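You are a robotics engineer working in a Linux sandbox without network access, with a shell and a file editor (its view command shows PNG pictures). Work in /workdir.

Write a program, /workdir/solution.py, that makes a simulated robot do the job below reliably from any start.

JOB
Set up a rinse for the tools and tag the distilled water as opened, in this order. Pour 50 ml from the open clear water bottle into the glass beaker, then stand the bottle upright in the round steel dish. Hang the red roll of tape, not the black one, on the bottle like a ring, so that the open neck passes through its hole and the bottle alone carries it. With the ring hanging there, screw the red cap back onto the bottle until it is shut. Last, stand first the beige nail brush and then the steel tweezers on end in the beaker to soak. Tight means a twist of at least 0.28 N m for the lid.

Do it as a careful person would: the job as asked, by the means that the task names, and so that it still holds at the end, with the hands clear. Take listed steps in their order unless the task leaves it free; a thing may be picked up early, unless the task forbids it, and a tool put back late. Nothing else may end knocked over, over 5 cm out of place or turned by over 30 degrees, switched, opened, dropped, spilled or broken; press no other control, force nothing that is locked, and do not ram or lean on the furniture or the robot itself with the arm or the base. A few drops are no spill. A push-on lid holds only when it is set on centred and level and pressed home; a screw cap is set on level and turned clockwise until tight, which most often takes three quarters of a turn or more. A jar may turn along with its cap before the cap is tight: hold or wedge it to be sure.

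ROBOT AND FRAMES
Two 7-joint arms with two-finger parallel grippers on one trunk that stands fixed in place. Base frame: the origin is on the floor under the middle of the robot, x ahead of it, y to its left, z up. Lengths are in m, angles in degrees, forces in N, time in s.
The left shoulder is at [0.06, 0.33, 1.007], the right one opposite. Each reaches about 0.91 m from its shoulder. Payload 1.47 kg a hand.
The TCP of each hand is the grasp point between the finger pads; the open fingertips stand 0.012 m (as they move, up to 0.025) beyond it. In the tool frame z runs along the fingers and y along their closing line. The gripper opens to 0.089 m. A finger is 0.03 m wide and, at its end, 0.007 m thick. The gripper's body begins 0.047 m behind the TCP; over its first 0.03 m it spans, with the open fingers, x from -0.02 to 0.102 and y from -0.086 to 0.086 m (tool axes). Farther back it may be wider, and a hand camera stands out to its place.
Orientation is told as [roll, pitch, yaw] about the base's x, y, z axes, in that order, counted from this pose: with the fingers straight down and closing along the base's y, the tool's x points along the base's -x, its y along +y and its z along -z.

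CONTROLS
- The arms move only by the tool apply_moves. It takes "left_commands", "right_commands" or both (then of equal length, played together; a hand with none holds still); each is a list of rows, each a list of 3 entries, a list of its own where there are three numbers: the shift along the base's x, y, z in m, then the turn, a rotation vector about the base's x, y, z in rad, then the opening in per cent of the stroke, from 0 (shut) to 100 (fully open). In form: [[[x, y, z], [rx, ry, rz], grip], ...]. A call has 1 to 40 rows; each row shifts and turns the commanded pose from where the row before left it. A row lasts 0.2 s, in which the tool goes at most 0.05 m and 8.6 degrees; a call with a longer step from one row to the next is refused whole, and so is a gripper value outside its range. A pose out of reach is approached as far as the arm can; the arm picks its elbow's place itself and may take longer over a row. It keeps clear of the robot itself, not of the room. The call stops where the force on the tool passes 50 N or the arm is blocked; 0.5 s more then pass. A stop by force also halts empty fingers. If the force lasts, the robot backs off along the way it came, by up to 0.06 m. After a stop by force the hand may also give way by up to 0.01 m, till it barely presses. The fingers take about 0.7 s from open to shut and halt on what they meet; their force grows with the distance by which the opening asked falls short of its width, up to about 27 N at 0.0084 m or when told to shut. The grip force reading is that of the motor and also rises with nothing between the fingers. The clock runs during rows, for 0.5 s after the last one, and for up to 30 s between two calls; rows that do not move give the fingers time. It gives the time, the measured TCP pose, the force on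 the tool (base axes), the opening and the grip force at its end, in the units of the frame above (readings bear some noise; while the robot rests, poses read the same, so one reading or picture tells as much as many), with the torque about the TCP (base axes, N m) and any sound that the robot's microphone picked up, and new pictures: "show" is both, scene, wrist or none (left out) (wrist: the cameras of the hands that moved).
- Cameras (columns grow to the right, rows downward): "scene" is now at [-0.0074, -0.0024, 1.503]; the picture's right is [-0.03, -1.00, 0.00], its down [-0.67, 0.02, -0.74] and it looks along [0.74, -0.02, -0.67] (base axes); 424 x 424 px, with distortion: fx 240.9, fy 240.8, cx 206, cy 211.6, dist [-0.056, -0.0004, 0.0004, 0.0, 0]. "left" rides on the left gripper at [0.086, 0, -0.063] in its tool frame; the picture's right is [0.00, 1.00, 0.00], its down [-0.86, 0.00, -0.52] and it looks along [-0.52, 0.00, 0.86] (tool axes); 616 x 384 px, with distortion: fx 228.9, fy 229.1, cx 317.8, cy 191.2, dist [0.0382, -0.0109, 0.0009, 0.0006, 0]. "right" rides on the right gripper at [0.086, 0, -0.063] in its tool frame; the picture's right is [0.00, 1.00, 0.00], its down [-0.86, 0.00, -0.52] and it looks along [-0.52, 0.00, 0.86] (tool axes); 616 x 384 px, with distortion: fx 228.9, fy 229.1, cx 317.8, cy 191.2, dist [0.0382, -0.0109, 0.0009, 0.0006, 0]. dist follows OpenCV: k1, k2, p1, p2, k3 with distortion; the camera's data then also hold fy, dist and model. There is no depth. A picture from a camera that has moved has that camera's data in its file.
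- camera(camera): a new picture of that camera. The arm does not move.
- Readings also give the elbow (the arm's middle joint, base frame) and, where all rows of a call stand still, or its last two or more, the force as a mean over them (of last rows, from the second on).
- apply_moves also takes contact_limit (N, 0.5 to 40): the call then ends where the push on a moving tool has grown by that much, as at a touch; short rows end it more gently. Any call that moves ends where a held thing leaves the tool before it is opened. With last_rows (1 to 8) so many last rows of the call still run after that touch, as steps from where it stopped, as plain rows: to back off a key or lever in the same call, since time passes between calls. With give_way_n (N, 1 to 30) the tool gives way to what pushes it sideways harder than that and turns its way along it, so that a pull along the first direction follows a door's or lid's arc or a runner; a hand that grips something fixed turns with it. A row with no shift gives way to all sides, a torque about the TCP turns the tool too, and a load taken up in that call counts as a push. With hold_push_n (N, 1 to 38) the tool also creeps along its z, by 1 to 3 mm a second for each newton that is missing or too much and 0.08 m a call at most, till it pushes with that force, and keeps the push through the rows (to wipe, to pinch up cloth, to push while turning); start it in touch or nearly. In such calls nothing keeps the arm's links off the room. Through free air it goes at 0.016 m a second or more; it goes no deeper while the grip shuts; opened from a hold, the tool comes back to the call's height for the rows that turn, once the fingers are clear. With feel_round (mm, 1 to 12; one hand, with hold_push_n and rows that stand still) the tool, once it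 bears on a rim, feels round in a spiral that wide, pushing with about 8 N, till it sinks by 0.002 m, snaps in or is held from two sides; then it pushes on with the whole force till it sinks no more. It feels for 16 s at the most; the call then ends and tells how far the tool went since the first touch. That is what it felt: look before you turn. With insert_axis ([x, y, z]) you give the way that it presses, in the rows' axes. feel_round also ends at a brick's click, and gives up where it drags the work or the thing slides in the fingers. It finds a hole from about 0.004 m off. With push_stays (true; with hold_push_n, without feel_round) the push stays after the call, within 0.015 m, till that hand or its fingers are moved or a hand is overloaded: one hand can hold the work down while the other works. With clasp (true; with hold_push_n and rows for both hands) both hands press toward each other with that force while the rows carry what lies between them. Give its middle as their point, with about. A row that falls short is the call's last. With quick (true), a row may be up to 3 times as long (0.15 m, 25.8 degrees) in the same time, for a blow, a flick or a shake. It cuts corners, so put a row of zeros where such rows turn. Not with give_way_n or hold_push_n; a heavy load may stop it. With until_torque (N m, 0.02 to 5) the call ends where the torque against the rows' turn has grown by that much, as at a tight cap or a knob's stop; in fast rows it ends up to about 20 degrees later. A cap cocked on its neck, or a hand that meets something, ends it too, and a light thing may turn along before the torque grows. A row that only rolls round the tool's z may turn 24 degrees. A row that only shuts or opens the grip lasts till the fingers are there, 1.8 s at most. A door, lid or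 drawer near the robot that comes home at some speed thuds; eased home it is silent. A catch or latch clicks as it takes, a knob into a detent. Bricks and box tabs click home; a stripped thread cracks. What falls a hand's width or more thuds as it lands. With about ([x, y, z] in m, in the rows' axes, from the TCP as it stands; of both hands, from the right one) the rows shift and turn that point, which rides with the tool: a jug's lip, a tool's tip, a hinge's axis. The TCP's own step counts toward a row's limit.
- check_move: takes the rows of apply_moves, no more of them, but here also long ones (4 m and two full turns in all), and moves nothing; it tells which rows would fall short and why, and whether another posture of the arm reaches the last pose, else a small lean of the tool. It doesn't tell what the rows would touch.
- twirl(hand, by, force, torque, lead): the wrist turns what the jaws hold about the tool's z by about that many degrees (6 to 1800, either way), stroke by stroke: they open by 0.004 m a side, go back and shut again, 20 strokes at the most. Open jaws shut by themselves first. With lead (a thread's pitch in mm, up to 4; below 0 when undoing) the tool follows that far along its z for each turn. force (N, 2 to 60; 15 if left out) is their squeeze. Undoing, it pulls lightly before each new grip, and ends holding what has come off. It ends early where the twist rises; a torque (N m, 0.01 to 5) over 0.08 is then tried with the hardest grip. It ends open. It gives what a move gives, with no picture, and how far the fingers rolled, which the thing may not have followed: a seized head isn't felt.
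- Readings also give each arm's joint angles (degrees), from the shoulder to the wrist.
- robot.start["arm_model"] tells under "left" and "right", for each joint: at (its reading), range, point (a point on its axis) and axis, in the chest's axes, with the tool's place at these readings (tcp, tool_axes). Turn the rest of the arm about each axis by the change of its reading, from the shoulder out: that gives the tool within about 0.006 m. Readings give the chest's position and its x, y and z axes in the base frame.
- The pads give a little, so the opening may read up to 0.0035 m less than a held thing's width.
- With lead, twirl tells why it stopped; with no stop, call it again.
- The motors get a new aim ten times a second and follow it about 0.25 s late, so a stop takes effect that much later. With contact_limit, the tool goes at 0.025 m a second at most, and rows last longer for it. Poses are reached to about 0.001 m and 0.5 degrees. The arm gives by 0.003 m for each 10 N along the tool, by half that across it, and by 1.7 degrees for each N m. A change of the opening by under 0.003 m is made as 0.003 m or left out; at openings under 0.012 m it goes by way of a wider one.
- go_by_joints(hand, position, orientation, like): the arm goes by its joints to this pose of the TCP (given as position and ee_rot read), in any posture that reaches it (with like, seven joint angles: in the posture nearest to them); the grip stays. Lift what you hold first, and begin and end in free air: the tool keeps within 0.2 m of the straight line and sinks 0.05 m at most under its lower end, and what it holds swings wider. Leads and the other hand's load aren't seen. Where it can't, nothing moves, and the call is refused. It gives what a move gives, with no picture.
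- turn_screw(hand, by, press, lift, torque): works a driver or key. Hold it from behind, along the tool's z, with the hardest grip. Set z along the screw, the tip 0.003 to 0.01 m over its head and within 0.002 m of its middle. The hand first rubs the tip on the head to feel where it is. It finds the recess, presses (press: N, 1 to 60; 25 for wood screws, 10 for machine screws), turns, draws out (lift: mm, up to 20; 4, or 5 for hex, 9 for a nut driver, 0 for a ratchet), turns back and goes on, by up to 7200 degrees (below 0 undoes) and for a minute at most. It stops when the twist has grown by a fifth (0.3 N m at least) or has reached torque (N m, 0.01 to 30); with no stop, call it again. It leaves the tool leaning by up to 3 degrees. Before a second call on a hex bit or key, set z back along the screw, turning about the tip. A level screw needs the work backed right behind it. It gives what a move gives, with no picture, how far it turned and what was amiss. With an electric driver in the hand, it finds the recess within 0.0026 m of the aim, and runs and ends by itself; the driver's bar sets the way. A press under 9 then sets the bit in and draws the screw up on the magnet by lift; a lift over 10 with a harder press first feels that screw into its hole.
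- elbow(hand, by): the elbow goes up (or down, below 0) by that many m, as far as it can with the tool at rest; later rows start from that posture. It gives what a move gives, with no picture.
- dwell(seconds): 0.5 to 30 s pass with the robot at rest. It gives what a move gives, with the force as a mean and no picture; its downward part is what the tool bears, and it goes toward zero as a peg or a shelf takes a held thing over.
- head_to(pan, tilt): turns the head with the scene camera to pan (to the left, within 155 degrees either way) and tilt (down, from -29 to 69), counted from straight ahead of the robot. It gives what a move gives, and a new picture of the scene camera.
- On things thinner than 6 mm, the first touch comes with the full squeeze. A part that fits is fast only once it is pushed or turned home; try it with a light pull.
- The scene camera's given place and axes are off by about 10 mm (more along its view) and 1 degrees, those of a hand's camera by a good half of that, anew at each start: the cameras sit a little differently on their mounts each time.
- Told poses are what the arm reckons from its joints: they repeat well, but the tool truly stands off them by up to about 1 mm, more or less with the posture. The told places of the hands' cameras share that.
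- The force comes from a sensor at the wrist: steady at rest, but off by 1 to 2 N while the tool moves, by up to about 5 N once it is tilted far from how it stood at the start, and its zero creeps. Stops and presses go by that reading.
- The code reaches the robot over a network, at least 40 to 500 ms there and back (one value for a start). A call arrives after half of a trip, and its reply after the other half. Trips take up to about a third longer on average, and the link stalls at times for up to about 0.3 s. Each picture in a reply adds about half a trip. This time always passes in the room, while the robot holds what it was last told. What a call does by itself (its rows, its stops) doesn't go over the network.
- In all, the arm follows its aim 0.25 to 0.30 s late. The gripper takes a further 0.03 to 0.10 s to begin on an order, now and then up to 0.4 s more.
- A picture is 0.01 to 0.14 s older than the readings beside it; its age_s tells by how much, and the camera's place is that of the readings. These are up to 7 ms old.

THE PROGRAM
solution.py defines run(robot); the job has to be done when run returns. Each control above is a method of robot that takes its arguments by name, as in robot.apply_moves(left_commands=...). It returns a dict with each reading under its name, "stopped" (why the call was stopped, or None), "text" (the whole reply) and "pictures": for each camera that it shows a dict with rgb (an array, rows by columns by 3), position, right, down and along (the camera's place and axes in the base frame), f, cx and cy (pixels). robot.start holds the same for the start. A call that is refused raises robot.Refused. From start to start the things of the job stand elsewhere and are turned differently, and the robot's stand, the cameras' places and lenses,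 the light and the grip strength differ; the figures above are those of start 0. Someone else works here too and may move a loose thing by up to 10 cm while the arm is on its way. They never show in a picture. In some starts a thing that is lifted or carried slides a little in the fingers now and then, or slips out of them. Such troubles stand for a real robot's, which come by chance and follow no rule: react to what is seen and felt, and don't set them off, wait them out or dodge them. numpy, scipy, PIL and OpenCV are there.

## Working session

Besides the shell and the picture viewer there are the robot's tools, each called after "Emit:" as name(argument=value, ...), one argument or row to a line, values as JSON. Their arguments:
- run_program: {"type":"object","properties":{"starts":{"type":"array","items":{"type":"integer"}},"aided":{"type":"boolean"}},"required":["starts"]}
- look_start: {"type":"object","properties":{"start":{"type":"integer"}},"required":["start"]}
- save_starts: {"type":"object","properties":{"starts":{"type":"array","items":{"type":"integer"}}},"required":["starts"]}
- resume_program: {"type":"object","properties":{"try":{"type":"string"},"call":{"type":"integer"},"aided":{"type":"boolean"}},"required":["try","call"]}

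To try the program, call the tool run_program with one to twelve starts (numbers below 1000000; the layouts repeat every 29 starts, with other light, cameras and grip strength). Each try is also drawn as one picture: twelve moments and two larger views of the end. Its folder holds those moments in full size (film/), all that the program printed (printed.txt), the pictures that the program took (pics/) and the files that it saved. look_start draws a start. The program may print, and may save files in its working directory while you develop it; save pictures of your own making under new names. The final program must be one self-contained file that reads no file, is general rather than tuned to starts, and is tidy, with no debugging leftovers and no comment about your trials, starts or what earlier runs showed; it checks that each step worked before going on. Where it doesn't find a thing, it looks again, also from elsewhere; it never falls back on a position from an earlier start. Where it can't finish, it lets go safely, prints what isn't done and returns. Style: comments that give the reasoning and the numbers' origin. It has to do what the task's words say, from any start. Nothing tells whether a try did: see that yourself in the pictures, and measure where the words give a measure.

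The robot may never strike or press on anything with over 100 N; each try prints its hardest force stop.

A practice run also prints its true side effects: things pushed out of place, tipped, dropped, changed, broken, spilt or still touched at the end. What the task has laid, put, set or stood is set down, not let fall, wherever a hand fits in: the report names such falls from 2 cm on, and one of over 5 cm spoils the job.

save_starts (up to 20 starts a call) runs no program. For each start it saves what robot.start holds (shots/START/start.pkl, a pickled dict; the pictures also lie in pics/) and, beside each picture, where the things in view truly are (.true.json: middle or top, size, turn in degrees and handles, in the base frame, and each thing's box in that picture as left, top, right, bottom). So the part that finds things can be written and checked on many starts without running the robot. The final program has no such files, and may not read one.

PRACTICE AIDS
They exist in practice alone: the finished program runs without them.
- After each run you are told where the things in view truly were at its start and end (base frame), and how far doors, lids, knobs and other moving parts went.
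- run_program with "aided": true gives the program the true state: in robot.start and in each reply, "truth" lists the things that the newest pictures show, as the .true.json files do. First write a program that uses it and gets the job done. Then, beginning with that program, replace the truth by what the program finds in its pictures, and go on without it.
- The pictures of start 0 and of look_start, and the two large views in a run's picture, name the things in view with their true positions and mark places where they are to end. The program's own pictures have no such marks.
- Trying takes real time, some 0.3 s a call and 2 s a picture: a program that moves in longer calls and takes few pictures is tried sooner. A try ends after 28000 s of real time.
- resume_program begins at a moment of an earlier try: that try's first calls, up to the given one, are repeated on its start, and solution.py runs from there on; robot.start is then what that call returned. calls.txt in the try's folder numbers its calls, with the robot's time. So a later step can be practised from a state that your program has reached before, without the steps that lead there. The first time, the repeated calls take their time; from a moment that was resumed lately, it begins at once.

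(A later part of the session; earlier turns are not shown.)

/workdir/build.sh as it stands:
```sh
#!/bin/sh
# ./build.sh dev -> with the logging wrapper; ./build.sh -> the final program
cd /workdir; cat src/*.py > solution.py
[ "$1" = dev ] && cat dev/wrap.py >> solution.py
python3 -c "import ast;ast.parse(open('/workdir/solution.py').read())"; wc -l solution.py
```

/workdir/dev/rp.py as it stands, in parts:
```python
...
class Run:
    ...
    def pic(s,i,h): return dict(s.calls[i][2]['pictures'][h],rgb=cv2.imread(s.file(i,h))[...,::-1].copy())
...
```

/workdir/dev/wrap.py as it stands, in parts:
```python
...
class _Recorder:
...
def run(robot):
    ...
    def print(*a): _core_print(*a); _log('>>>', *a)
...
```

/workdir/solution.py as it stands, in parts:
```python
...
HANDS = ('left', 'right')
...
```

Emit:
run_program(
  starts=[260,312,313,314,315,316,317,318,319,320,321,322],
)

```text
start 260: the program ran to its end; ended at 11 s after 4 calls; force stops 0; side effects: none; picture: runs/028_start260/film.png
truly, at the start (base frame, m): distilled water bottle middle [0.677, -0.021, 0.871], turned -30.0 degrees; lab beaker middle [0.569, -0.106, 0.797], turned 170.0 degrees; parts dish top [0.665, 0.22, 0.764], turned -90.0 degrees; insulating tape middle [0.626, 0.578, 0.759], turned -90.0 degrees; nail brush middle [0.604, -0.273, 0.767], turned 173.0 degrees; tweezers middle [0.561, -0.431, 0.754], turned -25.0 degrees; lid middle [0.57, 0.12, 0.761], turned -90.0 degrees
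truly, at the end (base frame, m): distilled water bottle middle [0.677, -0.021, 0.871], turned -30.0 degrees; lab beaker middle [0.569, -0.106, 0.797], turned 170.0 degrees; parts dish top [0.665, 0.22, 0.764], turned -90.0 degrees; insulating tape middle [0.626, 0.578, 0.759], turned -90.0 degrees; nail brush middle [0.604, -0.273, 0.767], turned 173.0 degrees; tweezers middle [0.561, -0.431, 0.754], turned -25.0 degrees; lid middle [0.57, 0.12, 0.761], turned -90.0 degrees; steel parts dish middle [0.665, 0.22, 0.771], turned -90.0 degrees; rechargeable battery middle [0.798, -0.406, 0.757], turned -81.0 degrees; memory chip middle [0.784, 0.062, 0.753], turned -66.0 degrees; circuit board middle [0.806, 0.178, 0.76], turned -114.0 degrees; solder wick middle [0.795, 0.114, 0.754], turned -115.0 degrees
truly, parts that move: soldering station switch turns from 0 (shut) to 44 (open) degrees: -0 at the start, -0 to -0 on the way, -0 at the end; copy socket jaw slides from 0 (shut) to 5 (open) mm: 0 at the start, 0 to 0 on the way, 0 at the end; tester dial turns from 0 (shut) to 180 (open) degrees: 0 at the start, 0 to 0 on the way, 0 at the end; first charger bay spring slides from 0 (shut) to 4 (open) mm: -0 at the start, -0 to -0 on the way, -0 at the end; tester bay spring slides from 0 (shut) to 4 (open) mm: -0 at the start, -0 to -0 on the way, -0 at the end
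Traceback (most recent call last):
  File "solution.py", line 2416, in run
    try: _core_run(rec)
         ~~~~~~~~~^^^^^
  File "solution.py", line 2334, in run
    while steps and persist(job, *steps[0]):
                    ~~~~~~~^^^^^^^^^^^^^^^^
  File "solution.py", line 2318, in persist
    step()
    ~~~~^^
  File "solution.py", line 1569, in survey
    place = find(kind, [self.clear_view(view, kind) for view in self.overview], self.area)
  File "solution.py", line 822, in find
    merit, place = max(finds(kind, views, area, floor), key=lambda found: found[0], default=(0, None))
                   ~~~^^^^^^^^^^^^^^^^^^^^^^^^^^^^^^^^^^^^^^^^^^^^^^^^^^^^^^^^^^^^^^^^^^^^^^^^^^^^^^^^
  File "solution.py", line 815, in finds
    place, support = refine(kind, views, guess)
                     ~~~~~~^^^^^^^^^^^^^^^^^^^^
  File "solution.py", line 802, in refine
    place, support = fit(kind, views, guess, np.array([0.01, 0.01, 0, 0, 0, 0.1 * kind.long]))
                     ~~~^^^^^^^^^^^^^^^^^^^^^^^^^^^^^^^^^^^^^^^^^^^^^^^^^^^^^^^^^^^^^^^^^^^^^^
  File "solution.py", line 2403, in fit
    mid = apply(place, _MID[kind.name] * UP); t = rec.truth.get(kind.name)
                       ~~~~^^^^^^^^^^^
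KeyError: 'black tape'

start 312: the program ran to its end; ended at 12 s after 4 calls; force stops 0; side effects: none; picture: runs/028_start312/film.png
truly, at the start (base frame, m): distilled water bottle middle [0.485, -0.033, 0.871], turned 68.0 degrees; lab beaker middle [0.545, -0.28, 0.797], turned -51.0 degrees; parts dish top [0.615, 0.17, 0.764], turned -90.0 degrees; insulating tape middle [0.575, 0.309, 0.759], turned -91.0 degrees; nail brush middle [0.535, -0.427, 0.767], turned 109.0 degrees; beaker top [0.546, -0.281, 0.754], turned -51.0 degrees; tweezers middle [0.52, -0.15, 0.754], turned 25.0 degrees; lid middle [0.52, 0.07, 0.761], turned -90.0 degrees
truly, at the end (base frame, m): distilled water bottle middle [0.485, -0.033, 0.871], turned 68.0 degrees; lab beaker middle [0.545, -0.28, 0.797], turned -51.0 degrees; parts dish top [0.615, 0.17, 0.764], turned -90.0 degrees; insulating tape middle [0.575, 0.309, 0.759], turned -91.0 degrees; nail brush middle [0.535, -0.427, 0.767], turned 109.0 degrees; beaker top [0.546, -0.281, 0.754], turned -51.0 degrees; tweezers middle [0.52, -0.15, 0.754], turned 25.0 degrees; lid middle [0.52, 0.07, 0.761], turned -90.0 degrees; steel parts dish middle [0.615, 0.17, 0.771], turned -90.0 degrees; second charger bay spring middle [0.796, -0.406, 0.784], slid to -0.0 (shut 0.0, open 0.004); tester dial middle [0.828, -0.276, 0.788], turned to 0.0 degrees (shut 0.0, open 180.0); circuit board middle [0.756, 0.128, 0.76], turned -114.0 degrees; circuit board middle [0.756, 0.218, 0.76], turned -86.0 degrees; rechargeable battery middle [0.748, -0.456, 0.757], turned -81.0 degrees; solder wick middle [0.745, 0.064, 0.754], turned -115.0 degrees; memory chip middle [0.734, 0.012, 0.753], turned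 -66.0 degrees
truly, parts that move: soldering station switch turns from 0 (shut) to 44 (open) degrees: -0 at the start, -0 to -0 on the way, -0 at the end; temperature dial turns from 0 (shut) to 270 (open) degrees: 0 at the start, 0 to 0 on the way, 0 at the end; copy socket jaw slides from 0 (shut) to 5 (open) mm: 0 at the start, 0 to 0 on the way, 0 at the end; write button slides from 0 (shut) to 3 (open) mm: -0 at the start, -0 to -0 on the way, -0 at the end; tester dial turns from 0 (shut) to 180 (open) degrees: 0 at the start, 0 to 0 on the way, 0 at the end; tester bay spring slides from 0 (shut) to 4 (open) mm: -0 at the start, -0 to -0 on the way, -0 at the end; fume fan switch turns from 0 (shut) to 44 (open) degrees: -0 at the start, -0 to -0 on the way, -0 at the end; second charger bay spring slides from 0 (shut) to 4 (open) mm: -0 at the start, -0 to -0 on the way, -0 at the end
Traceback (most recent call last):
  File "solution.py", line 2416, in run
    try: _core_run(rec)
         ~~~~~~~~~^^^^^
  File "solution.py", line 2334, in run
    while steps and persist(job, *steps[0]):
                    ~~~~~~~^^^^^^^^^^^^^^^^
  File "solution.py", line 2318, in persist
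    step()
    ~~~~^^
  File "solution.py", line 1569, in survey
    place = find(kind, [self.clear_view(view, kind) for view in self.overview], self.area)
  File "solution.py", line 822, in find
    merit, place = max(finds(kind, views, area, floor), key=lambda found: found[0], default=(0, None))
                   ~~~^^^^^^^^^^^^^^^^^^^^^^^^^^^^^^^^^^^^^^^^^^^^^^^^^^^^^^^^^^^^^^^^^^^^^^^^^^^^^^^^
  File "solution.py", line 815, in finds
    place, support = refine(kind, views, guess)
                     ~~~~~~^^^^^^^^^^^^^^^^^^^^
  File "solution.py", line 802, in refine
    place, support = fit(kind, views, guess, np.array([0.01, 0.01, 0, 0, 0, 0.1 * kind.long]))
                     ~~~^^^^^^^^^^^^^^^^^^^^^^^^^^^^^^^^^^^^^^^^^^^^^^^^^^^^^^^^^^^^^^^^^^^^^^
  File "solution.py", line 2403, in fit
    mid = apply(place, _MID[kind.name] * UP); t = rec.truth.get(kind.name)
                       ~~~~^^^^^^^^^^^
KeyError: 'black tape'

start 313: the program ran to its end; ended at 11 s after 4 calls; force stops 0; side effects: none; picture: runs/028_start313/film.png
truly, at the start (base frame, m): distilled water bottle middle [0.693, 0.038, 0.871], turned -25.0 degrees; lab beaker middle [0.549, -0.283, 0.797], turned -80.0 degrees; parts dish top [0.58, 0.284, 0.764], turned 103.0 degrees; insulating tape middle [0.718, 0.366, 0.759], turned -101.0 degrees; nail brush middle [0.657, -0.155, 0.767], turned 68.0 degrees; beaker top [0.549, -0.285, 0.754], turned -80.0 degrees; tweezers middle [0.69, -0.053, 0.754], turned 165.0 degrees
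truly, at the end (base frame, m): distilled water bottle middle [0.693, 0.038, 0.871], turned -25.0 degrees; lab beaker middle [0.549, -0.283, 0.797], turned -80.0 degrees; parts dish top [0.58, 0.284, 0.764], turned 103.0 degrees; insulating tape middle [0.718, 0.366, 0.759], turned -101.0 degrees; nail brush middle [0.657, -0.155, 0.767], turned 68.0 degrees; beaker top [0.549, -0.285, 0.754], turned -80.0 degrees; tweezers middle [0.69, -0.053, 0.754], turned 165.0 degrees; lid middle [0.57, 0.12, 0.761], turned -90.0 degrees; steel parts dish middle [0.58, 0.284, 0.771], turned 103.0 degrees; rechargeable battery middle [0.798, -0.406, 0.757], turned -81.0 degrees; memory chip middle [0.784, 0.062, 0.753], turned -66.0 degrees; circuit board middle [0.806, 0.178, 0.76], turned -114.0 degrees; solder wick middle [0.795, 0.114, 0.754], turned -115.0 degrees; rechargeable battery middle [0.812, -0.445, 0.757], turned -98.0 degrees
truly, parts that move: soldering station switch turns from 0 (shut) to 44 (open) degrees: -0 at the start, -0 to -0 on the way, -0 at the end; copy socket jaw slides from 0 (shut) to 5 (open) mm: 0 at the start, 0 to 0 on the way, 0 at the end; tester dial turns from 0 (shut) to 180 (open) degrees: 0 at the start, 0 to 0 on the way, 0 at the end; first charger bay spring slides from 0 (shut) to 4 (open) mm: -0 at the start, -0 to -0 on the way, -0 at the end
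Traceback (most recent call last):
  File "solution.py", line 2416, in run
    try: _core_run(rec)
         ~~~~~~~~~^^^^^
  File "solution.py", line 2334, in run
    while steps and persist(job, *steps[0]):
                    ~~~~~~~^^^^^^^^^^^^^^^^
  File "solution.py", line 2318, in persist
    step()
    ~~~~^^
  File "solution.py", line 1569, in survey
    place = find(kind, [self.clear_view(view, kind) for view in self.overview], self.area)
  File "solution.py", line 822, in find
    merit, place = max(finds(kind, views, area, floor), key=lambda found: found[0], default=(0, None))
                   ~~~^^^^^^^^^^^^^^^^^^^^^^^^^^^^^^^^^^^^^^^^^^^^^^^^^^^^^^^^^^^^^^^^^^^^^^^^^^^^^^^^
  File "solution.py", line 815, in finds
    place, support = refine(kind, views, guess)
                     ~~~~~~^^^^^^^^^^^^^^^^^^^^
  File "solution.py", line 802, in refine
    place, support = fit(kind, views, guess, np.array([0.01, 0.01, 0, 0, 0, 0.1 * kind.long]))
                     ~~~^^^^^^^^^^^^^^^^^^^^^^^^^^^^^^^^^^^^^^^^^^^^^^^^^^^^^^^^^^^^^^^^^^^^^^
  File "solution.py", line 2403, in fit
    mid = apply(place, _MID[kind.name] * UP); t = rec.truth.get(kind.name)
                       ~~~~^^^^^^^^^^^
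KeyError: 'black tape'

start 314: the program ran to its end; ended at 11 s after 4 calls; force stops 0; side effects: none; picture: runs/028_start314/film.png
truly, at the start (base frame, m): distilled water bottle middle [0.509, 0.018, 0.871], turned -105.0 degrees; lab beaker middle [0.54, -0.131, 0.797], turned -73.0 degrees; parts dish top [0.615, 0.22, 0.764], turned -90.0 degrees; insulating tape middle [0.492, 0.37, 0.759], turned -152.0 degrees; nail brush middle [0.645, -0.194, 0.767], turned -45.0 degrees; beaker top [0.541, -0.133, 0.754], turned -73.0 degrees; tweezers middle [0.627, -0.362, 0.754], turned -20.0 degrees; lid middle [0.52, 0.12, 0.761], turned -90.0 degrees
truly, at the end (base frame, m): distilled water bottle middle [0.509, 0.018, 0.871], turned -105.0 degrees; lab beaker middle [0.54, -0.131, 0.797], turned -73.0 degrees; parts dish top [0.615, 0.22, 0.764], turned -90.0 degrees; insulating tape middle [0.492, 0.37, 0.759], turned -152.0 degrees; nail brush middle [0.645, -0.194, 0.767], turned -45.0 degrees; beaker top [0.541, -0.133, 0.754], turned -73.0 degrees; tweezers middle [0.627, -0.362, 0.754], turned -20.0 degrees; lid middle [0.52, 0.12, 0.761], turned -90.0 degrees; steel parts dish middle [0.615, 0.22, 0.771], turned -90.0 degrees; rechargeable battery middle [0.748, -0.406, 0.757], turned -81.0 degrees; memory chip middle [0.734, 0.062, 0.753], turned -66.0 degrees; circuit board middle [0.756, 0.178, 0.76], turned -114.0 degrees; solder wick middle [0.745, 0.114, 0.754], turned -115.0 degrees; tester dial middle [0.828, -0.226, 0.788], turned to 0.0 degrees (shut 0.0, open 180.0); memory chip middle [0.729, 0.011, 0.753], turned -102.0 degrees; rechargeable battery middle [0.762, -0.445, 0.757], turned -98.0 degrees
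truly, parts that move: soldering station switch turns from 0 (shut) to 44 (open) degrees: -0 at the start, -0 to -0 on the way, -0 at the end; copy socket jaw slides from 0 (shut) to 5 (open) mm: 0 at the start, 0 to 0 on the way, 0 at the end; tester dial turns from 0 (shut) to 180 (open) degrees: 0 at the start, 0 to 0 on the way, 0 at the end; first charger bay spring slides from 0 (shut) to 4 (open) mm: -0 at the start, -0 to -0 on the way, -0 at the end; tester bay spring slides from 0 (shut) to 4 (open) mm: -0 at the start, -0 to -0 on the way, -0 at the end
Traceback (most recent call last):
  File "solution.py", line 2416, in run
    try: _core_run(rec)
         ~~~~~~~~~^^^^^
  File "solution.py", line 2334, in run
    while steps and persist(job, *steps[0]):
                    ~~~~~~~^^^^^^^^^^^^^^^^
  File "solution.py", line 2318, in persist
    step()
    ~~~~^^
  File "solution.py", line 1569, in survey
    place = find(kind, [self.clear_view(view, kind) for view in self.overview], self.area)
  File "solution.py", line 822, in find
    merit, place = max(finds(kind, views, area, floor), key=lambda found: found[0], default=(0, None))
                   ~~~^^^^^^^^^^^^^^^^^^^^^^^^^^^^^^^^^^^^^^^^^^^^^^^^^^^^^^^^^^^^^^^^^^^^^^^^^^^^^^^^
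  File "solution.py", line 815, in finds
    place, support = refine(kind, views, guess)
                     ~~~~~~^^^^^^^^^^^^^^^^^^^^
  File "solution.py", line 802, in refine
    place, support = fit(kind, views, guess, np.array([0.01, 0.01, 0, 0, 0, 0.1 * kind.long]))
                     ~~~^^^^^^^^^^^^^^^^^^^^^^^^^^^^^^^^^^^^^^^^^^^^^^^^^^^^^^^^^^^^^^^^^^^^^^
  File "solution.py", line 2403, in fit
    mid = apply(place, _MID[kind.name] * UP); t = rec.truth.get(kind.name)
                       ~~~~^^^^^^^^^^^
KeyError: 'black tape'

start 315: the program ran to its end; ended at 12 s after 4 calls; force stops 0; side effects: none; picture: runs/028_start315/film.png
truly, at the start (base frame, m): distilled water bottle middle [0.57, 0.049, 0.871], turned -80.0 degrees; lab beaker middle [0.539, -0.079, 0.797], turned -52.0 degrees; parts dish top [0.615, 0.36, 0.764], turned -88.0 degrees; insulating tape middle [0.529, 0.588, 0.759], turned 1.0 degrees; nail brush middle [0.699, -0.252, 0.767], turned -38.0 degrees; tweezers middle [0.552, -0.341, 0.754], turned 31.0 degrees
truly, at the end (base frame, m): distilled water bottle middle [0.57, 0.049, 0.871], turned -80.0 degrees; lab beaker middle [0.539, -0.079, 0.797], turned -52.0 degrees; parts dish top [0.615, 0.36, 0.764], turned -88.0 degrees; insulating tape middle [0.529, 0.588, 0.759], turned 1.0 degrees; nail brush middle [0.699, -0.252, 0.767], turned -38.0 degrees; tweezers middle [0.552, -0.341, 0.754], turned 31.0 degrees; lid middle [0.57, 0.17, 0.761], turned -90.0 degrees; steel parts dish middle [0.615, 0.36, 0.771], turned -88.0 degrees; rechargeable battery middle [0.798, -0.356, 0.757], turned -81.0 degrees; rechargeable battery middle [0.791, -0.434, 0.757], turned -76.0 degrees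; rechargeable battery middle [0.812, -0.395, 0.757], turned -98.0 degrees; memory chip middle [0.784, 0.112, 0.753], turned -66.0 degrees; memory chip middle [0.779, 0.061, 0.753], turned -102.0 degrees; solder wick middle [0.795, 0.165, 0.754], turned -115.0 degrees
truly, parts that move: tester dial turns from 0 (shut) to 180 (open) degrees: 0 at the start, 0 to 0 on the way, 0 at the end; copy socket jaw slides from 0 (shut) to 5 (open) mm: 0 at the start, 0 to 0 on the way, 0 at the end
Traceback (most recent call last):
  File "solution.py", line 2416, in run
    try: _core_run(rec)
         ~~~~~~~~~^^^^^
  File "solution.py", line 2334, in run
    while steps and persist(job, *steps[0]):
                    ~~~~~~~^^^^^^^^^^^^^^^^
  File "solution.py", line 2318, in persist
    step()
    ~~~~^^
  File "solution.py", line 1569, in survey
    place = find(kind, [self.clear_view(view, kind) for view in self.overview], self.area)
  File "solution.py", line 822, in find
    merit, place = max(finds(kind, views, area, floor), key=lambda found: found[0], default=(0, None))
                   ~~~^^^^^^^^^^^^^^^^^^^^^^^^^^^^^^^^^^^^^^^^^^^^^^^^^^^^^^^^^^^^^^^^^^^^^^^^^^^^^^^^
  File "solution.py", line 815, in finds
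    place, support = refine(kind, views, guess)
                     ~~~~~~^^^^^^^^^^^^^^^^^^^^
  File "solution.py", line 802, in refine
    place, support = fit(kind, views, guess, np.array([0.01, 0.01, 0, 0, 0, 0.1 * kind.long]))
                     ~~~^^^^^^^^^^^^^^^^^^^^^^^^^^^^^^^^^^^^^^^^^^^^^^^^^^^^^^^^^^^^^^^^^^^^^^
  File "solution.py", line 2403, in fit
    mid = apply(place, _MID[kind.name] * UP); t = rec.truth.get(kind.name)
                       ~~~~^^^^^^^^^^^
KeyError: 'black tape'

start 316: the program ran to its end; ended at 11 s after 4 calls; force stops 0; side effects: none; picture: runs/028_start316/film.png
truly, at the start (base frame, m): distilled water bottle middle [0.584, -0.106, 0.871], turned 11.0 degrees; lab beaker middle [0.765, -0.353, 0.797], turned -99.0 degrees; parts dish top [0.631, 0.218, 0.764], turned 118.0 degrees; insulating tape middle [0.708, 0.514, 0.759], turned -133.0 degrees; nail brush middle [0.722, -0.485, 0.767], turned 88.0 degrees; beaker top [0.765, -0.355, 0.754], turned -99.0 degrees; tweezers middle [0.598, -0.368, 0.754], turned -56.0 degrees; lid middle [0.62, 0.07, 0.761], turned -90.0 degrees
truly, at the end (base frame, m): distilled water bottle middle [0.584, -0.106, 0.871], turned 11.0 degrees; lab beaker middle [0.765, -0.353, 0.797], turned -99.0 degrees; parts dish top [0.631, 0.218, 0.764], turned 118.0 degrees; insulating tape middle [0.708, 0.514, 0.759], turned -133.0 degrees; nail brush middle [0.722, -0.485, 0.767], turned 88.0 degrees; beaker top [0.765, -0.355, 0.754], turned -99.0 degrees; tweezers middle [0.598, -0.368, 0.754], turned -56.0 degrees; lid middle [0.62, 0.07, 0.761], turned -90.0 degrees; steel parts dish middle [0.631, 0.218, 0.771], turned 118.0 degrees
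truly, parts that move: copy socket jaw slides from 0 (shut) to 5 (open) mm: 0 at the start, 0 to 0 on the way, 0 at the end; tester bay spring slides from 0 (shut) to 4 (open) mm: -0 at the start, -0 to -0 on the way, -0 at the end
Traceback (most recent call last):
  File "solution.py", line 2416, in run
    try: _core_run(rec)
         ~~~~~~~~~^^^^^
  File "solution.py", line 2334, in run
    while steps and persist(job, *steps[0]):
                    ~~~~~~~^^^^^^^^^^^^^^^^
  File "solution.py", line 2318, in persist
    step()
    ~~~~^^
  File "solution.py", line 1569, in survey
    place = find(kind, [self.clear_view(view, kind) for view in self.overview], self.area)
  File "solution.py", line 822, in find
    merit, place = max(finds(kind, views, area, floor), key=lambda found: found[0], default=(0, None))
                   ~~~^^^^^^^^^^^^^^^^^^^^^^^^^^^^^^^^^^^^^^^^^^^^^^^^^^^^^^^^^^^^^^^^^^^^^^^^^^^^^^^^
  File "solution.py", line 815, in finds
    place, support = refine(kind, views, guess)
                     ~~~~~~^^^^^^^^^^^^^^^^^^^^
  File "solution.py", line 802, in refine
    place, support = fit(kind, views, guess, np.array([0.01, 0.01, 0, 0, 0, 0.1 * kind.long]))
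                     ~~~^^^^^^^^^^^^^^^^^^^^^^^^^^^^^^^^^^^^^^^^^^^^^^^^^^^^^^^^^^^^^^^^^^^^^^
  File "solution.py", line 2403, in fit
    mid = apply(place, _MID[kind.name] * UP); t = rec.truth.get(kind.name)
                       ~~~~^^^^^^^^^^^
KeyError: 'black tape'

start 317: the program ran to its end; ended at 11 s after 4 calls; force stops 0; side effects: none; picture: runs/028_start317/film.png
truly, at the start (base frame, m): distilled water bottle middle [0.669, 0.019, 0.871], turned 92.0 degrees; lab beaker middle [0.72, -0.225, 0.797], turned 153.0 degrees; parts dish top [0.598, 0.319, 0.764], turned -83.0 degrees; insulating tape middle [0.729, 0.458, 0.759], turned 32.0 degrees; nail brush middle [0.586, -0.366, 0.767], turned 97.0 degrees; beaker top [0.718, -0.224, 0.754], turned 153.0 degrees; tweezers middle [0.699, -0.325, 0.754], turned 160.0 degrees
truly, at the end (base frame, m): distilled water bottle middle [0.669, 0.019, 0.871], turned 92.0 degrees; lab beaker middle [0.72, -0.225, 0.797], turned 153.0 degrees; parts dish top [0.598, 0.319, 0.764], turned -83.0 degrees; insulating tape middle [0.729, 0.458, 0.759], turned 32.0 degrees; nail brush middle [0.586, -0.366, 0.767], turned 97.0 degrees; beaker top [0.718, -0.224, 0.754], turned 153.0 degrees; tweezers middle [0.699, -0.325, 0.754], turned 160.0 degrees; lid middle [0.57, 0.17, 0.761], turned -90.0 degrees; steel parts dish middle [0.598, 0.319, 0.771], turned -83.0 degrees; rechargeable battery middle [0.798, -0.356, 0.757], turned -81.0 degrees; rechargeable battery middle [0.791, -0.434, 0.757], turned -76.0 degrees; memory chip middle [0.784, 0.112, 0.753], turned -66.0 degrees; rechargeable battery middle [0.812, -0.395, 0.757], turned -98.0 degrees; memory chip middle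 [0.779, 0.061, 0.753], turned -102.0 degrees; solder wick middle [0.795, 0.164, 0.754], turned -115.0 degrees
truly, parts that move: tester bay spring slides from 0 (shut) to 4 (open) mm: -0 at the start, -0 to -0 on the way, -0 at the end; tester dial turns from 0 (shut) to 180 (open) degrees: 0 at the start, 0 to 0 on the way, 0 at the end; copy socket jaw slides from 0 (shut) to 5 (open) mm: 0 at the start, 0 to 0 on the way, 0 at the end
Traceback (most recent call last):
  File "solution.py", line 2416, in run
    try: _core_run(rec)
         ~~~~~~~~~^^^^^
  File "solution.py", line 2334, in run
    while steps and persist(job, *steps[0]):
                    ~~~~~~~^^^^^^^^^^^^^^^^
  File "solution.py", line 2318, in persist
    step()
    ~~~~^^
  File "solution.py", line 1569, in survey
    place = find(kind, [self.clear_view(view, kind) for view in self.overview], self.area)
  File "solution.py", line 822, in find
    merit, place = max(finds(kind, views, area, floor), key=lambda found: found[0], default=(0, None))
                   ~~~^^^^^^^^^^^^^^^^^^^^^^^^^^^^^^^^^^^^^^^^^^^^^^^^^^^^^^^^^^^^^^^^^^^^^^^^^^^^^^^^
  File "solution.py", line 815, in finds
    place, support = refine(kind, views, guess)
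                     ~~~~~~^^^^^^^^^^^^^^^^^^^^
  File "solution.py", line 802, in refine
    place, support = fit(kind, views, guess, np.array([0.01, 0.01, 0, 0, 0, 0.1 * kind.long]))
                     ~~~^^^^^^^^^^^^^^^^^^^^^^^^^^^^^^^^^^^^^^^^^^^^^^^^^^^^^^^^^^^^^^^^^^^^^^
  File "solution.py", line 2403, in fit
    mid = apply(place, _MID[kind.name] * UP); t = rec.truth.get(kind.name)
                       ~~~~^^^^^^^^^^^
KeyError: 'black tape'

start 318: the program ran to its end; ended at 12 s after 4 calls; force stops 0; side effects: none; picture: runs/028_start318/film.png
truly, at the start (base frame, m): distilled water bottle middle [0.677, -0.021, 0.871], turned -30.0 degrees; lab beaker middle [0.569, -0.106, 0.797], turned 170.0 degrees; parts dish top [0.665, 0.22, 0.764], turned -90.0 degrees; insulating tape middle [0.626, 0.578, 0.759], turned -90.0 degrees; nail brush middle [0.604, -0.273, 0.767], turned 173.0 degrees; beaker top [0.567, -0.106, 0.754], turned 170.0 degrees; tweezers middle [0.561, -0.431, 0.754], turned -25.0 degrees; lid middle [0.57, 0.12, 0.761], turned -90.0 degrees
truly, at the end (base frame, m): distilled water bottle middle [0.677, -0.021, 0.871], turned -30.0 degrees; lab beaker middle [0.569, -0.106, 0.797], turned 170.0 degrees; parts dish top [0.665, 0.22, 0.764], turned -90.0 degrees; insulating tape middle [0.626, 0.578, 0.759], turned -90.0 degrees; nail brush middle [0.604, -0.273, 0.767], turned 173.0 degrees; beaker top [0.567, -0.106, 0.754], turned 170.0 degrees; tweezers middle [0.561, -0.431, 0.754], turned -25.0 degrees; lid middle [0.57, 0.12, 0.761], turned -90.0 degrees; steel parts dish middle [0.665, 0.22, 0.771], turned -90.0 degrees; rechargeable battery middle [0.798, -0.406, 0.757], turned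 -81.0 degrees; memory chip middle [0.784, 0.062, 0.753], turned -66.0 degrees; circuit board middle [0.806, 0.178, 0.76], turned -114.0 degrees; solder wick middle [0.795, 0.114, 0.754], turned -115.0 degrees; rechargeable battery middle [0.812, -0.445, 0.757], turned -98.0 degrees
truly, parts that move: soldering station switch turns from 0 (shut) to 44 (open) degrees: -0 at the start, -0 to -0 on the way, -0 at the end; copy socket jaw slides from 0 (shut) to 5 (open) mm: 0 at the start, 0 to 0 on the way, 0 at the end; tester dial turns from 0 (shut) to 180 (open) degrees: 0 at the start, 0 to 0 on the way, 0 at the end; tester bay spring slides from 0 (shut) to 4 (open) mm: -0 at the start, -0 to -0 on the way, -0 at the end
Traceback (most recent call last):
  File "solution.py", line 2416, in run
    try: _core_run(rec)
         ~~~~~~~~~^^^^^
  File "solution.py", line 2334, in run
    while steps and persist(job, *steps[0]):
                    ~~~~~~~^^^^^^^^^^^^^^^^
  File "solution.py", line 2318, in persist
    step()
    ~~~~^^
  File "solution.py", line 1569, in survey
    place = find(kind, [self.clear_view(view, kind) for view in self.overview], self.area)
  File "solution.py", line 822, in find
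    merit, place = max(finds(kind, views, area, floor), key=lambda found: found[0], default=(0, None))
                   ~~~^^^^^^^^^^^^^^^^^^^^^^^^^^^^^^^^^^^^^^^^^^^^^^^^^^^^^^^^^^^^^^^^^^^^^^^^^^^^^^^^
  File "solution.py", line 815, in finds
    place, support = refine(kind, views, guess)
                     ~~~~~~^^^^^^^^^^^^^^^^^^^^
  File "solution.py", line 802, in refine
    place, support = fit(kind, views, guess, np.array([0.01, 0.01, 0, 0, 0, 0.1 * kind.long]))
                     ~~~^^^^^^^^^^^^^^^^^^^^^^^^^^^^^^^^^^^^^^^^^^^^^^^^^^^^^^^^^^^^^^^^^^^^^^
  File "solution.py", line 2403, in fit
    mid = apply(place, _MID[kind.name] * UP); t = rec.truth.get(kind.name)
                       ~~~~^^^^^^^^^^^
KeyError: 'black tape'

start 319: the program ran to its end; ended at 11 s after 4 calls; force stops 0; side effects: none; picture: runs/028_start319/film.png
truly, at the start (base frame, m): distilled water bottle middle [0.656, 0.072, 0.871], turned 106.0 degrees; lab beaker middle [0.59, -0.234, 0.797], turned 161.0 degrees; parts dish top [0.665, 0.22, 0.764], turned -90.0 degrees; insulating tape middle [0.529, 0.31, 0.759], turned -80.0 degrees; nail brush middle [0.573, -0.352, 0.767], turned -148.0 degrees; beaker top [0.588, -0.233, 0.754], turned 161.0 degrees; tweezers middle [0.646, -0.481, 0.754], turned 177.0 degrees
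truly, at the end (base frame, m): distilled water bottle middle [0.656, 0.072, 0.871], turned 106.0 degrees; lab beaker middle [0.59, -0.234, 0.797], turned 161.0 degrees; parts dish top [0.665, 0.22, 0.764], turned -90.0 degrees; insulating tape middle [0.529, 0.31, 0.759], turned -80.0 degrees; nail brush middle [0.573, -0.352, 0.767], turned -148.0 degrees; beaker top [0.588, -0.233, 0.754], turned 161.0 degrees; tweezers middle [0.646, -0.481, 0.754], turned 177.0 degrees; lid middle [0.57, 0.12, 0.761], turned -90.0 degrees; steel parts dish middle [0.665, 0.22, 0.771], turned -90.0 degrees; rechargeable battery middle [0.798, -0.406, 0.757], turned -81.0 degrees; memory chip middle [0.784, 0.062, 0.753], turned -66.0 degrees; circuit board middle [0.806, 0.178, 0.76], turned -114.0 degrees; solder wick middle [0.795, 0.114, 0.754], turned -115.0 degrees; rechargeable battery middle [0.812, -0.445, 0.757], turned -98.0 degrees
truly, parts that move: soldering station switch turns from 0 (shut) to 44 (open) degrees: -0 at the start, -0 to -0 on the way, -0 at the end; copy socket jaw slides from 0 (shut) to 5 (open) mm: 0 at the start, 0 to 0 on the way, 0 at the end; tester dial turns from 0 (shut) to 180 (open) degrees: 0 at the start, 0 to 0 on the way, 0 at the end; tester bay spring slides from 0 (shut) to 4 (open) mm: -0 at the start, -0 to -0 on the way, -0 at the end
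Traceback (most recent call last):
  File "solution.py", line 2416, in run
    try: _core_run(rec)
         ~~~~~~~~~^^^^^
  File "solution.py", line 2334, in run
    while steps and persist(job, *steps[0]):
                    ~~~~~~~^^^^^^^^^^^^^^^^
  File "solution.py", line 2318, in persist
    step()
    ~~~~^^
  File "solution.py", line 1569, in survey
    place = find(kind, [self.clear_view(view, kind) for view in self.overview], self.area)
  File "solution.py", line 822, in find
    merit, place = max(finds(kind, views, area, floor), key=lambda found: found[0], default=(0, None))
                   ~~~^^^^^^^^^^^^^^^^^^^^^^^^^^^^^^^^^^^^^^^^^^^^^^^^^^^^^^^^^^^^^^^^^^^^^^^^^^^^^^^^
  File "solution.py", line 815, in finds
    place, support = refine(kind, views, guess)
                     ~~~~~~^^^^^^^^^^^^^^^^^^^^
  File "solution.py", line 802, in refine
    place, support = fit(kind, views, guess, np.array([0.01, 0.01, 0, 0, 0, 0.1 * kind.long]))
                     ~~~^^^^^^^^^^^^^^^^^^^^^^^^^^^^^^^^^^^^^^^^^^^^^^^^^^^^^^^^^^^^^^^^^^^^^^
  File "solution.py", line 2403, in fit
    mid = apply(place, _MID[kind.name] * UP); t = rec.truth.get(kind.name)
                       ~~~~^^^^^^^^^^^
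KeyError: 'black tape'

start 320: the program ran to its end; ended at 12 s after 4 calls; force stops 0; side effects: none; picture: runs/028_start320/film.png
truly, at the start (base frame, m): distilled water bottle middle [0.538, -0.078, 0.871], turned -71.0 degrees; lab beaker middle [0.544, -0.197, 0.797], turned -173.0 degrees; parts dish top [0.665, 0.22, 0.764], turned -90.0 degrees; insulating tape middle [0.716, 0.356, 0.759], turned 99.0 degrees; nail brush middle [0.57, -0.399, 0.767], turned -165.0 degrees; beaker top [0.542, -0.197, 0.754], turned -173.0 degrees; tweezers middle [0.656, -0.294, 0.754], turned -27.0 degrees
truly, at the end (base frame, m): distilled water bottle middle [0.538, -0.078, 0.871], turned -71.0 degrees; lab beaker middle [0.544, -0.197, 0.797], turned -173.0 degrees; parts dish top [0.665, 0.22, 0.764], turned -90.0 degrees; insulating tape middle [0.716, 0.356, 0.759], turned 99.0 degrees; nail brush middle [0.57, -0.399, 0.767], turned -165.0 degrees; beaker top [0.542, -0.197, 0.754], turned -173.0 degrees; tweezers middle [0.656, -0.294, 0.754], turned -27.0 degrees; lid middle [0.57, 0.12, 0.761], turned -90.0 degrees; steel parts dish middle [0.665, 0.22, 0.771], turned -90.0 degrees; second charger bay spring middle [0.846, -0.356, 0.784], slid to -0.0 (shut 0.0, open 0.004); rechargeable battery middle [0.798, -0.406, 0.757], turned -81.0 degrees; memory chip middle [0.784, 0.062, 0.753], turned -66.0 degrees; circuit board middle [0.806, 0.178, 0.76], turned -114.0 degrees; solder wick middle [0.795, 0.114, 0.754], turned -115.0 degrees; rechargeable battery middle [0.812, -0.445, 0.757], turned -98.0 degrees
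truly, parts that move: soldering station switch turns from 0 (shut) to 44 (open) degrees: -0 at the start, -0 to -0 on the way, -0 at the end; copy socket lever turns from 0 (shut) to 80 (open) degrees: 0 at the start, 0 to 0 on the way, 0 at the end; copy socket jaw slides from 0 (shut) to 5 (open) mm: 0 at the start, 0 to 0 on the way, 0 at the end; tester dial turns from 0 (shut) to 180 (open) degrees: 0 at the start, 0 to 0 on the way, 0 at the end; tester bay spring slides from 0 (shut) to 4 (open) mm: -0 at the start, -0 to -0 on the way, -0 at the end; second charger bay spring slides from 0 (shut) to 4 (open) mm: -0 at the start, -0 to -0 on the way, -0 at the end
Traceback (most recent call last):
  File "solution.py", line 2416, in run
    try: _core_run(rec)
         ~~~~~~~~~^^^^^
  File "solution.py", line 2334, in run
    while steps and persist(job, *steps[0]):
                    ~~~~~~~^^^^^^^^^^^^^^^^
  File "solution.py", line 2318, in persist
    step()
    ~~~~^^
  File "solution.py", line 1569, in survey
    place = find(kind, [self.clear_view(view, kind) for view in self.overview], self.area)
  File "solution.py", line 822, in find
    merit, place = max(finds(kind, views, area, floor), key=lambda found: found[0], default=(0, None))
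                   ~~~^^^^^^^^^^^^^^^^^^^^^^^^^^^^^^^^^^^^^^^^^^^^^^^^^^^^^^^^^^^^^^^^^^^^^^^^^^^^^^^^
  File "solution.py", line 815, in finds
    place, support = refine(kind, views, guess)
                     ~~~~~~^^^^^^^^^^^^^^^^^^^^
  File "solution.py", line 802, in refine
    place, support = fit(kind, views, guess, np.array([0.01, 0.01, 0, 0, 0, 0.1 * kind.long]))
                     ~~~^^^^^^^^^^^^^^^^^^^^^^^^^^^^^^^^^^^^^^^^^^^^^^^^^^^^^^^^^^^^^^^^^^^^^^
  File "solution.py", line 2403, in fit
    mid = apply(place, _MID[kind.name] * UP); t = rec.truth.get(kind.name)
                       ~~~~^^^^^^^^^^^
KeyError: 'black tape'

start 321: the program ran to its end; ended at 10 s after 4 calls; force stops 0; side effects: none; picture: runs/028_start321/film.png
truly, at the start (base frame, m): distilled water bottle middle [0.648, 0.023, 0.871], turned 77.0 degrees; lab beaker middle [0.64, -0.09, 0.797], turned -81.0 degrees; parts dish top [0.594, 0.232, 0.764], turned 90.0 degrees; insulating tape middle [0.68, 0.439, 0.759], turned 116.0 degrees; nail brush middle [0.525, -0.067, 0.767], turned -10.0 degrees; beaker top [0.64, -0.092, 0.754], turned -81.0 degrees; tweezers middle [0.536, -0.34, 0.754], turned 126.0 degrees; lid middle [0.52, 0.12, 0.761], turned -90.0 degrees
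truly, at the end (base frame, m): distilled water bottle middle [0.648, 0.023, 0.871], turned 77.0 degrees; lab beaker middle [0.64, -0.09, 0.797], turned -81.0 degrees; parts dish top [0.594, 0.232, 0.764], turned 90.0 degrees; insulating tape middle [0.68, 0.439, 0.759], turned 116.0 degrees; nail brush middle [0.525, -0.067, 0.767], turned -10.0 degrees; beaker top [0.64, -0.092, 0.754], turned -81.0 degrees; tweezers middle [0.536, -0.34, 0.754], turned 126.0 degrees; lid middle [0.52, 0.12, 0.761], turned -90.0 degrees; steel parts dish middle [0.594, 0.232, 0.771], turned 90.0 degrees; rechargeable battery middle [0.748, -0.406, 0.757], turned -81.0 degrees; memory chip middle [0.734, 0.062, 0.753], turned -66.0 degrees; circuit board middle [0.756, 0.178, 0.76], turned -114.0 degrees; solder wick middle [0.745, 0.114, 0.754], turned -115.0 degrees; tester dial middle [0.828, -0.226, 0.788], turned to 0.0 degrees (shut 0.0, open 180.0); memory chip middle [0.729, 0.011, 0.753], turned -102.0 degrees; rechargeable battery middle [0.762, -0.445, 0.757], turned -98.0 degrees
truly, parts that move: soldering station switch turns from 0 (shut) to 44 (open) degrees: -0 at the start, -0 to -0 on the way, -0 at the end; copy socket jaw slides from 0 (shut) to 5 (open) mm: 0 at the start, 0 to 0 on the way, 0 at the end; tester dial turns from 0 (shut) to 180 (open) degrees: 0 at the start, 0 to 0 on the way, 0 at the end; tester bay spring slides from 0 (shut) to 4 (open) mm: -0 at the start, -0 to -0 on the way, -0 at the end
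Traceback (most recent call last):
  File "solution.py", line 2416, in run
    try: _core_run(rec)
         ~~~~~~~~~^^^^^
  File "solution.py", line 2334, in run
    while steps and persist(job, *steps[0]):
                    ~~~~~~~^^^^^^^^^^^^^^^^
  File "solution.py", line 2318, in persist
    step()
    ~~~~^^
  File "solution.py", line 1569, in survey
    place = find(kind, [self.clear_view(view, kind) for view in self.overview], self.area)
  File "solution.py", line 822, in find
    merit, place = max(finds(kind, views, area, floor), key=lambda found: found[0], default=(0, None))
                   ~~~^^^^^^^^^^^^^^^^^^^^^^^^^^^^^^^^^^^^^^^^^^^^^^^^^^^^^^^^^^^^^^^^^^^^^^^^^^^^^^^^
  File "solution.py", line 815, in finds
    place, support = refine(kind, views, guess)
                     ~~~~~~^^^^^^^^^^^^^^^^^^^^
  File "solution.py", line 802, in refine
    place, support = fit(kind, views, guess, np.array([0.01, 0.01, 0, 0, 0, 0.1 * kind.long]))
                     ~~~^^^^^^^^^^^^^^^^^^^^^^^^^^^^^^^^^^^^^^^^^^^^^^^^^^^^^^^^^^^^^^^^^^^^^^
  File "solution.py", line 2403, in fit
    mid = apply(place, _MID[kind.name] * UP); t = rec.truth.get(kind.name)
                       ~~~~^^^^^^^^^^^
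KeyError: 'black tape'

start 322: the program ran to its end; ended at 12 s after 4 calls; force stops 0; side effects: none; picture: runs/028_start322/film.png
truly, at the start (base frame, m): distilled water bottle middle [0.567, -0.057, 0.871], turned 170.0 degrees; lab beaker middle [0.731, -0.374, 0.797], turned 38.0 degrees; parts dish top [0.665, 0.17, 0.764], turned -90.0 degrees; insulating tape middle [0.558, 0.295, 0.759], turned -77.0 degrees; nail brush middle [0.688, -0.509, 0.767], turned 111.0 degrees; beaker top [0.732, -0.373, 0.754], turned 38.0 degrees; tweezers middle [0.543, -0.176, 0.754], turned 47.0 degrees
truly, at the end (base frame, m): distilled water bottle middle [0.567, -0.057, 0.871], turned 170.0 degrees; lab beaker middle [0.731, -0.374, 0.797], turned 38.0 degrees; parts dish top [0.665, 0.17, 0.764], turned -90.0 degrees; insulating tape middle [0.558, 0.295, 0.759], turned -77.0 degrees; nail brush middle [0.688, -0.509, 0.767], turned 111.0 degrees; beaker top [0.732, -0.373, 0.754], turned 38.0 degrees; tweezers middle [0.543, -0.176, 0.754], turned 47.0 degrees; lid middle [0.57, 0.07, 0.761], turned -90.0 degrees; steel parts dish middle [0.665, 0.17, 0.771], turned -90.0 degrees; second charger bay spring middle [0.846, -0.406, 0.784], slid to -0.0 (shut 0.0, open 0.004); circuit board middle [0.806, 0.128, 0.76], turned -114.0 degrees; rechargeable battery middle [0.798, -0.456, 0.757], turned -81.0 degrees; tester dial middle [0.878, -0.276, 0.788], turned to 0.0 degrees (shut 0.0, open 180.0); insulating tape middle [0.625, 0.41, 0.759], turned -90.0 degrees; circuit board middle [0.806, 0.218, 0.76], turned -86.0 degrees
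truly, parts that move: soldering station switch turns from 0 (shut) to 44 (open) degrees: -0 at the start, -0 to -0 on the way, -0 at the end; copy socket lever turns from 0 (shut) to 80 (open) degrees: 0 at the start, 0 to 0 on the way, 0 at the end; copy socket jaw slides from 0 (shut) to 5 (open) mm: 0 at the start, 0 to 0 on the way, 0 at the end; tester bay spring slides from 0 (shut) to 4 (open) mm: -0 at the start, -0 to -0 on the way, -0 at the end; second charger bay spring slides from 0 (shut) to 4 (open) mm: -0 at the start, -0 to -0 on the way, -0 at the end; tester dial turns from 0 (shut) to 180 (open) degrees: 0 at the start, 0 to 0 on the way, 0 at the end
Traceback (most recent call last):
  File "solution.py", line 2416, in run
    try: _core_run(rec)
         ~~~~~~~~~^^^^^
  File "solution.py", line 2334, in run
    while steps and persist(job, *steps[0]):
                    ~~~~~~~^^^^^^^^^^^^^^^^
  File "solution.py", line 2318, in persist
    step()
    ~~~~^^
  File "solution.py", line 1569, in survey
    place = find(kind, [self.clear_view(view, kind) for view in self.overview], self.area)
  File "solution.py", line 822, in find
    merit, place = max(finds(kind, views, area, floor), key=lambda found: found[0], default=(0, None))
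                   ~~~^^^^^^^^^^^^^^^^^^^^^^^^^^^^^^^^^^^^^^^^^^^^^^^^^^^^^^^^^^^^^^^^^^^^^^^^^^^^^^^^
  File "solution.py", line 815, in finds
    place, support = refine(kind, views, guess)
                     ~~~~~~^^^^^^^^^^^^^^^^^^^^
  File "solution.py", line 802, in refine
    place, support = fit(kind, views, guess, np.array([0.01, 0.01, 0, 0, 0, 0.1 * kind.long]))
                     ~~~^^^^^^^^^^^^^^^^^^^^^^^^^^^^^^^^^^^^^^^^^^^^^^^^^^^^^^^^^^^^^^^^^^^^^^
  File "solution.py", line 2403, in fit
    mid = apply(place, _MID[kind.name] * UP); t = rec.truth.get(kind.name)
                       ~~~~^^^^^^^^^^^
KeyError: 'black tape'
```

```bash
cd /workdir; cat dev/wrap.py
```

```text
# ---- dev wrapper (not part of the final program)
import pickle as _pickle, sys as _sys, traceback as _tb, time as _time
_core_run, _core_fit, _core_candidates, _core_print, _core_gauge, _core_let_run, _core_weighed = run, fit, candidates, print, gauge, Job.let_run, Stream.weighed
_NAMES = {'distilled water bottle': 'bottle', 'beaker': 'beaker', 'parts dish': 'dish', 'insulating tape': 'red tape', 'lid': 'cap', 'nail brush': 'nail brush', 'tweezers': 'tweezers'}
_MID = {'bottle': 0.1215, 'beaker': 0.095, 'dish': 0.02, 'red tape': 0.0095, 'cap': 0.011, 'nail brush': 0.017, 'tweezers': 0.0045}
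_LOG = None
def _log(*a): _core_print(*a, file=_LOG, flush=True)
def _mm(v): return '(' + ','.join(f'{1000 * x:.1f}' for x in v) + ')'
def _who():
    f, names = _sys._getframe(2), []
    while f:
        n = f.f_code.co_name
        if n in ('run', '_core_run'): break
        if n not in ('call', 'command', 'play', '<listcomp>', '<genexpr>'): names.append(n)
        f = f.f_back
    return '/'.join(names[::-1])
class _Recorder:
    def __init__(s, robot):
        s.robot, s.start, s.Refused, s.n, s.calls, s.truth = robot, robot.start, robot.Refused, 0, [], {}
        s.black = None; s.keep('start', {}, robot.start)
    def keep(s, name, args, r):
        r = dict(r)
        if r.get('pictures'): r['pictures'] = {c: {k: v for k, v in p.items() if k != 'rgb'} for c, p in r['pictures'].items()}
        s.calls.append((name, args, r))
        T = r.get('truth') or []
        for t in (T['things'] if isinstance(T, dict) else T):
            n = _NAMES.get(t['name'])
            if n and r.get('pictures'):
                c = np.array(t.get('centre', t.get('top')))
                if n == 'beaker': c[2] += 0.091
                if n == 'dish': c[2] += 0.006
                if n == 'red tape':
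                    if s.black is None and t.get('yaw') == -90.0: s.black = c
                    if s.black is not None and np.linalg.norm(c - s.black) < 0.004: continue
                old = s.truth.get(n)
                if old is not None and np.linalg.norm(c - old[0]) > 0.0015 and name != 'start': _log(f'      TRUE {n} {_mm(old[0])} -> {_mm(c)} yaw {t.get("yaw")} tilt {t.get("tilt")}')
                s.truth[n] = (c, t.get('yaw'), t.get('tilt'), s.n)
    def __getattr__(s, name):
        def call(**args):
            s.n += 1
            try: r = getattr(s.robot, name)(**args)
            except s.Refused as e:
                s.calls.append((name, args, e.__class__.__name__ + str(e))); _log(s.n, _who(), name, 'REFUSED', e); raise
            h = args.get('hand') or ('left' if 'left_commands' in args else 'right'); info = ''
            if name == 'camera': info = args['camera']
            elif name == 'check_move': info = ' '.join(str(v) for k, v in r.items() if 'short' in k)[:300]
            elif name == 'dwell':
                z = from_angles(r['right_ee_rot'])[:, 2]
                info = f"{(np.array(r['right_torque']) + np.cross(LEVER * z, r['right_ft_force'])) @ np.cross(UP, z) / LEVER:.2f} {-r['right_mean force'][2]:.2f}"
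            else:
                R = from_angles(r[h + '_ee_rot'])
                info = f"{h[0]} {_mm(r[h + '_position'])} x^{np.degrees(np.arccos(np.clip(R[2, 0], -1, 1))):.1f} w{r[h + '_gripper_width'] * 1000:.1f} F{r[h + '_ft_force']} q{[round(a) for a in r[h + '_joint angles']]}".replace(', ', ',')
                if name == 'twirl': info += f" rolled {r.get('fingers rolled')} strokes {r.get('strokes')}"
            _log(s.n, f"{r.get('t', 0):.1f}", _who(), info, *(['STOP', r['stopped'][:140]] if r.get('stopped') else []), *[l for l in r.get('text', '').split('\n') if 'heard' in l])
            s.keep(name, args, r)
            return r
        return call
def run(robot):
    global _LOG, fit, candidates, print, gauge
    _LOG = open('log.txt', 'w'); rec = _Recorder(robot)
    def fit(kind, views, guess, *a, **k):
        place, support = _core_fit(kind, views, guess, *a, **k)
        mid = apply(place, _MID[kind.name] * UP); t = rec.truth.get(kind.name)
        _log(f'      fit {kind.name} {support:.2f} at {_mm(mid)} lean {lean(place):.1f} d{_mm(place[:3, 3] - guess[:3, 3])}' + (f' err {_mm(mid - t[0])}' + '?' * (t[3] != rec.n) if t else ''))
        return place, support
    def candidates(kind, *a, **k):
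        c = _core_candidates(kind, *a, **k); _log(f'      cand {kind.name}', [round(float(s), 2) for s, _ in c]); return c
    def gauge(view, beaker):
        r = _core_gauge(view, beaker); _log('   ~~ gauge', r if r is None else round(r, 1)); return r
    def let_run(s, azimuth, rest, more):
        a = s.stream.amount; _core_let_run(s, azimuth, rest, more); _log(f'   ~~ run {a:.1f} + {more:.1f} -> {s.stream.amount:.1f} onset {s.stream.mean(s.stream.onset):.2f} err {s.stream.gauge_error}')
    def weighed(s, loss):
        a = s.amount; _core_weighed(s, loss); _log(f'   ~~ weighed {loss:.1f}: {a:.1f} -> {s.amount:.1f}')
    Job.let_run, Stream.weighed = let_run, weighed
    def print(*a): _core_print(*a); _log('>>>', *a)
    try: _core_run(rec)
    except Exception: _tb.print_exc(); _log(_tb.format_exc())
    _pickle.dump(rec.calls, open('calls.pkl', 'wb'))
```

```bash
cd /workdir; sed -i "s/_MID\[kind.name\] \* UP/_MID.get(kind.name, 0.0095) * UP/" dev/wrap.py; cat > dev/smoke.py <<'EOF'
# replays a run's replies to solution.py for as long as it asks for the same controls
from rp import *
import importlib.util,tempfile
R=Run(sys.argv[1]); os.chdir(tempfile.mkdtemp()); spec=importlib.util.spec_from_file_location('sol','/workdir/solution.py'); sol=importlib.util.module_from_spec(spec); sys.modules['sol']=sol; spec.loader.exec_module(sol)
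class End(BaseException): pass
class Rob:
    class Refused(Exception): pass
    def __init__(s): s.i=0; s.start=s.rep(0)
    def rep(s,i):
        r=dict(R.calls[i][2])
        if r.get('pictures'): r['pictures']={h:R.pic(i,h) for h in r['pictures'] if h in HANDS}
        return r
    def __getattr__(s,n):
        def f(**a):
            s.i+=1
            if s.i>=len(R.calls) or R.calls[s.i][0]!=n: raise End(f'diverged at {s.i}/{len(R.calls)}: {n}')
            if isinstance(R.calls[s.i][2],str): raise s.Refused(R.calls[s.i][2])
            return s.rep(s.i)
        return f
try: sol.run(Rob())
except End as e: print(e)
EOF
./build.sh dev; cd dev; export OMP_NUM_THREADS=1 OPENBLAS_NUM_THREADS=1; time python3 smoke.py 025_start302
```

```text
2418 solution.py
poured 51 ml
done
real	0m14.569s
user	0m14.881s
sys	0m0.442s
```

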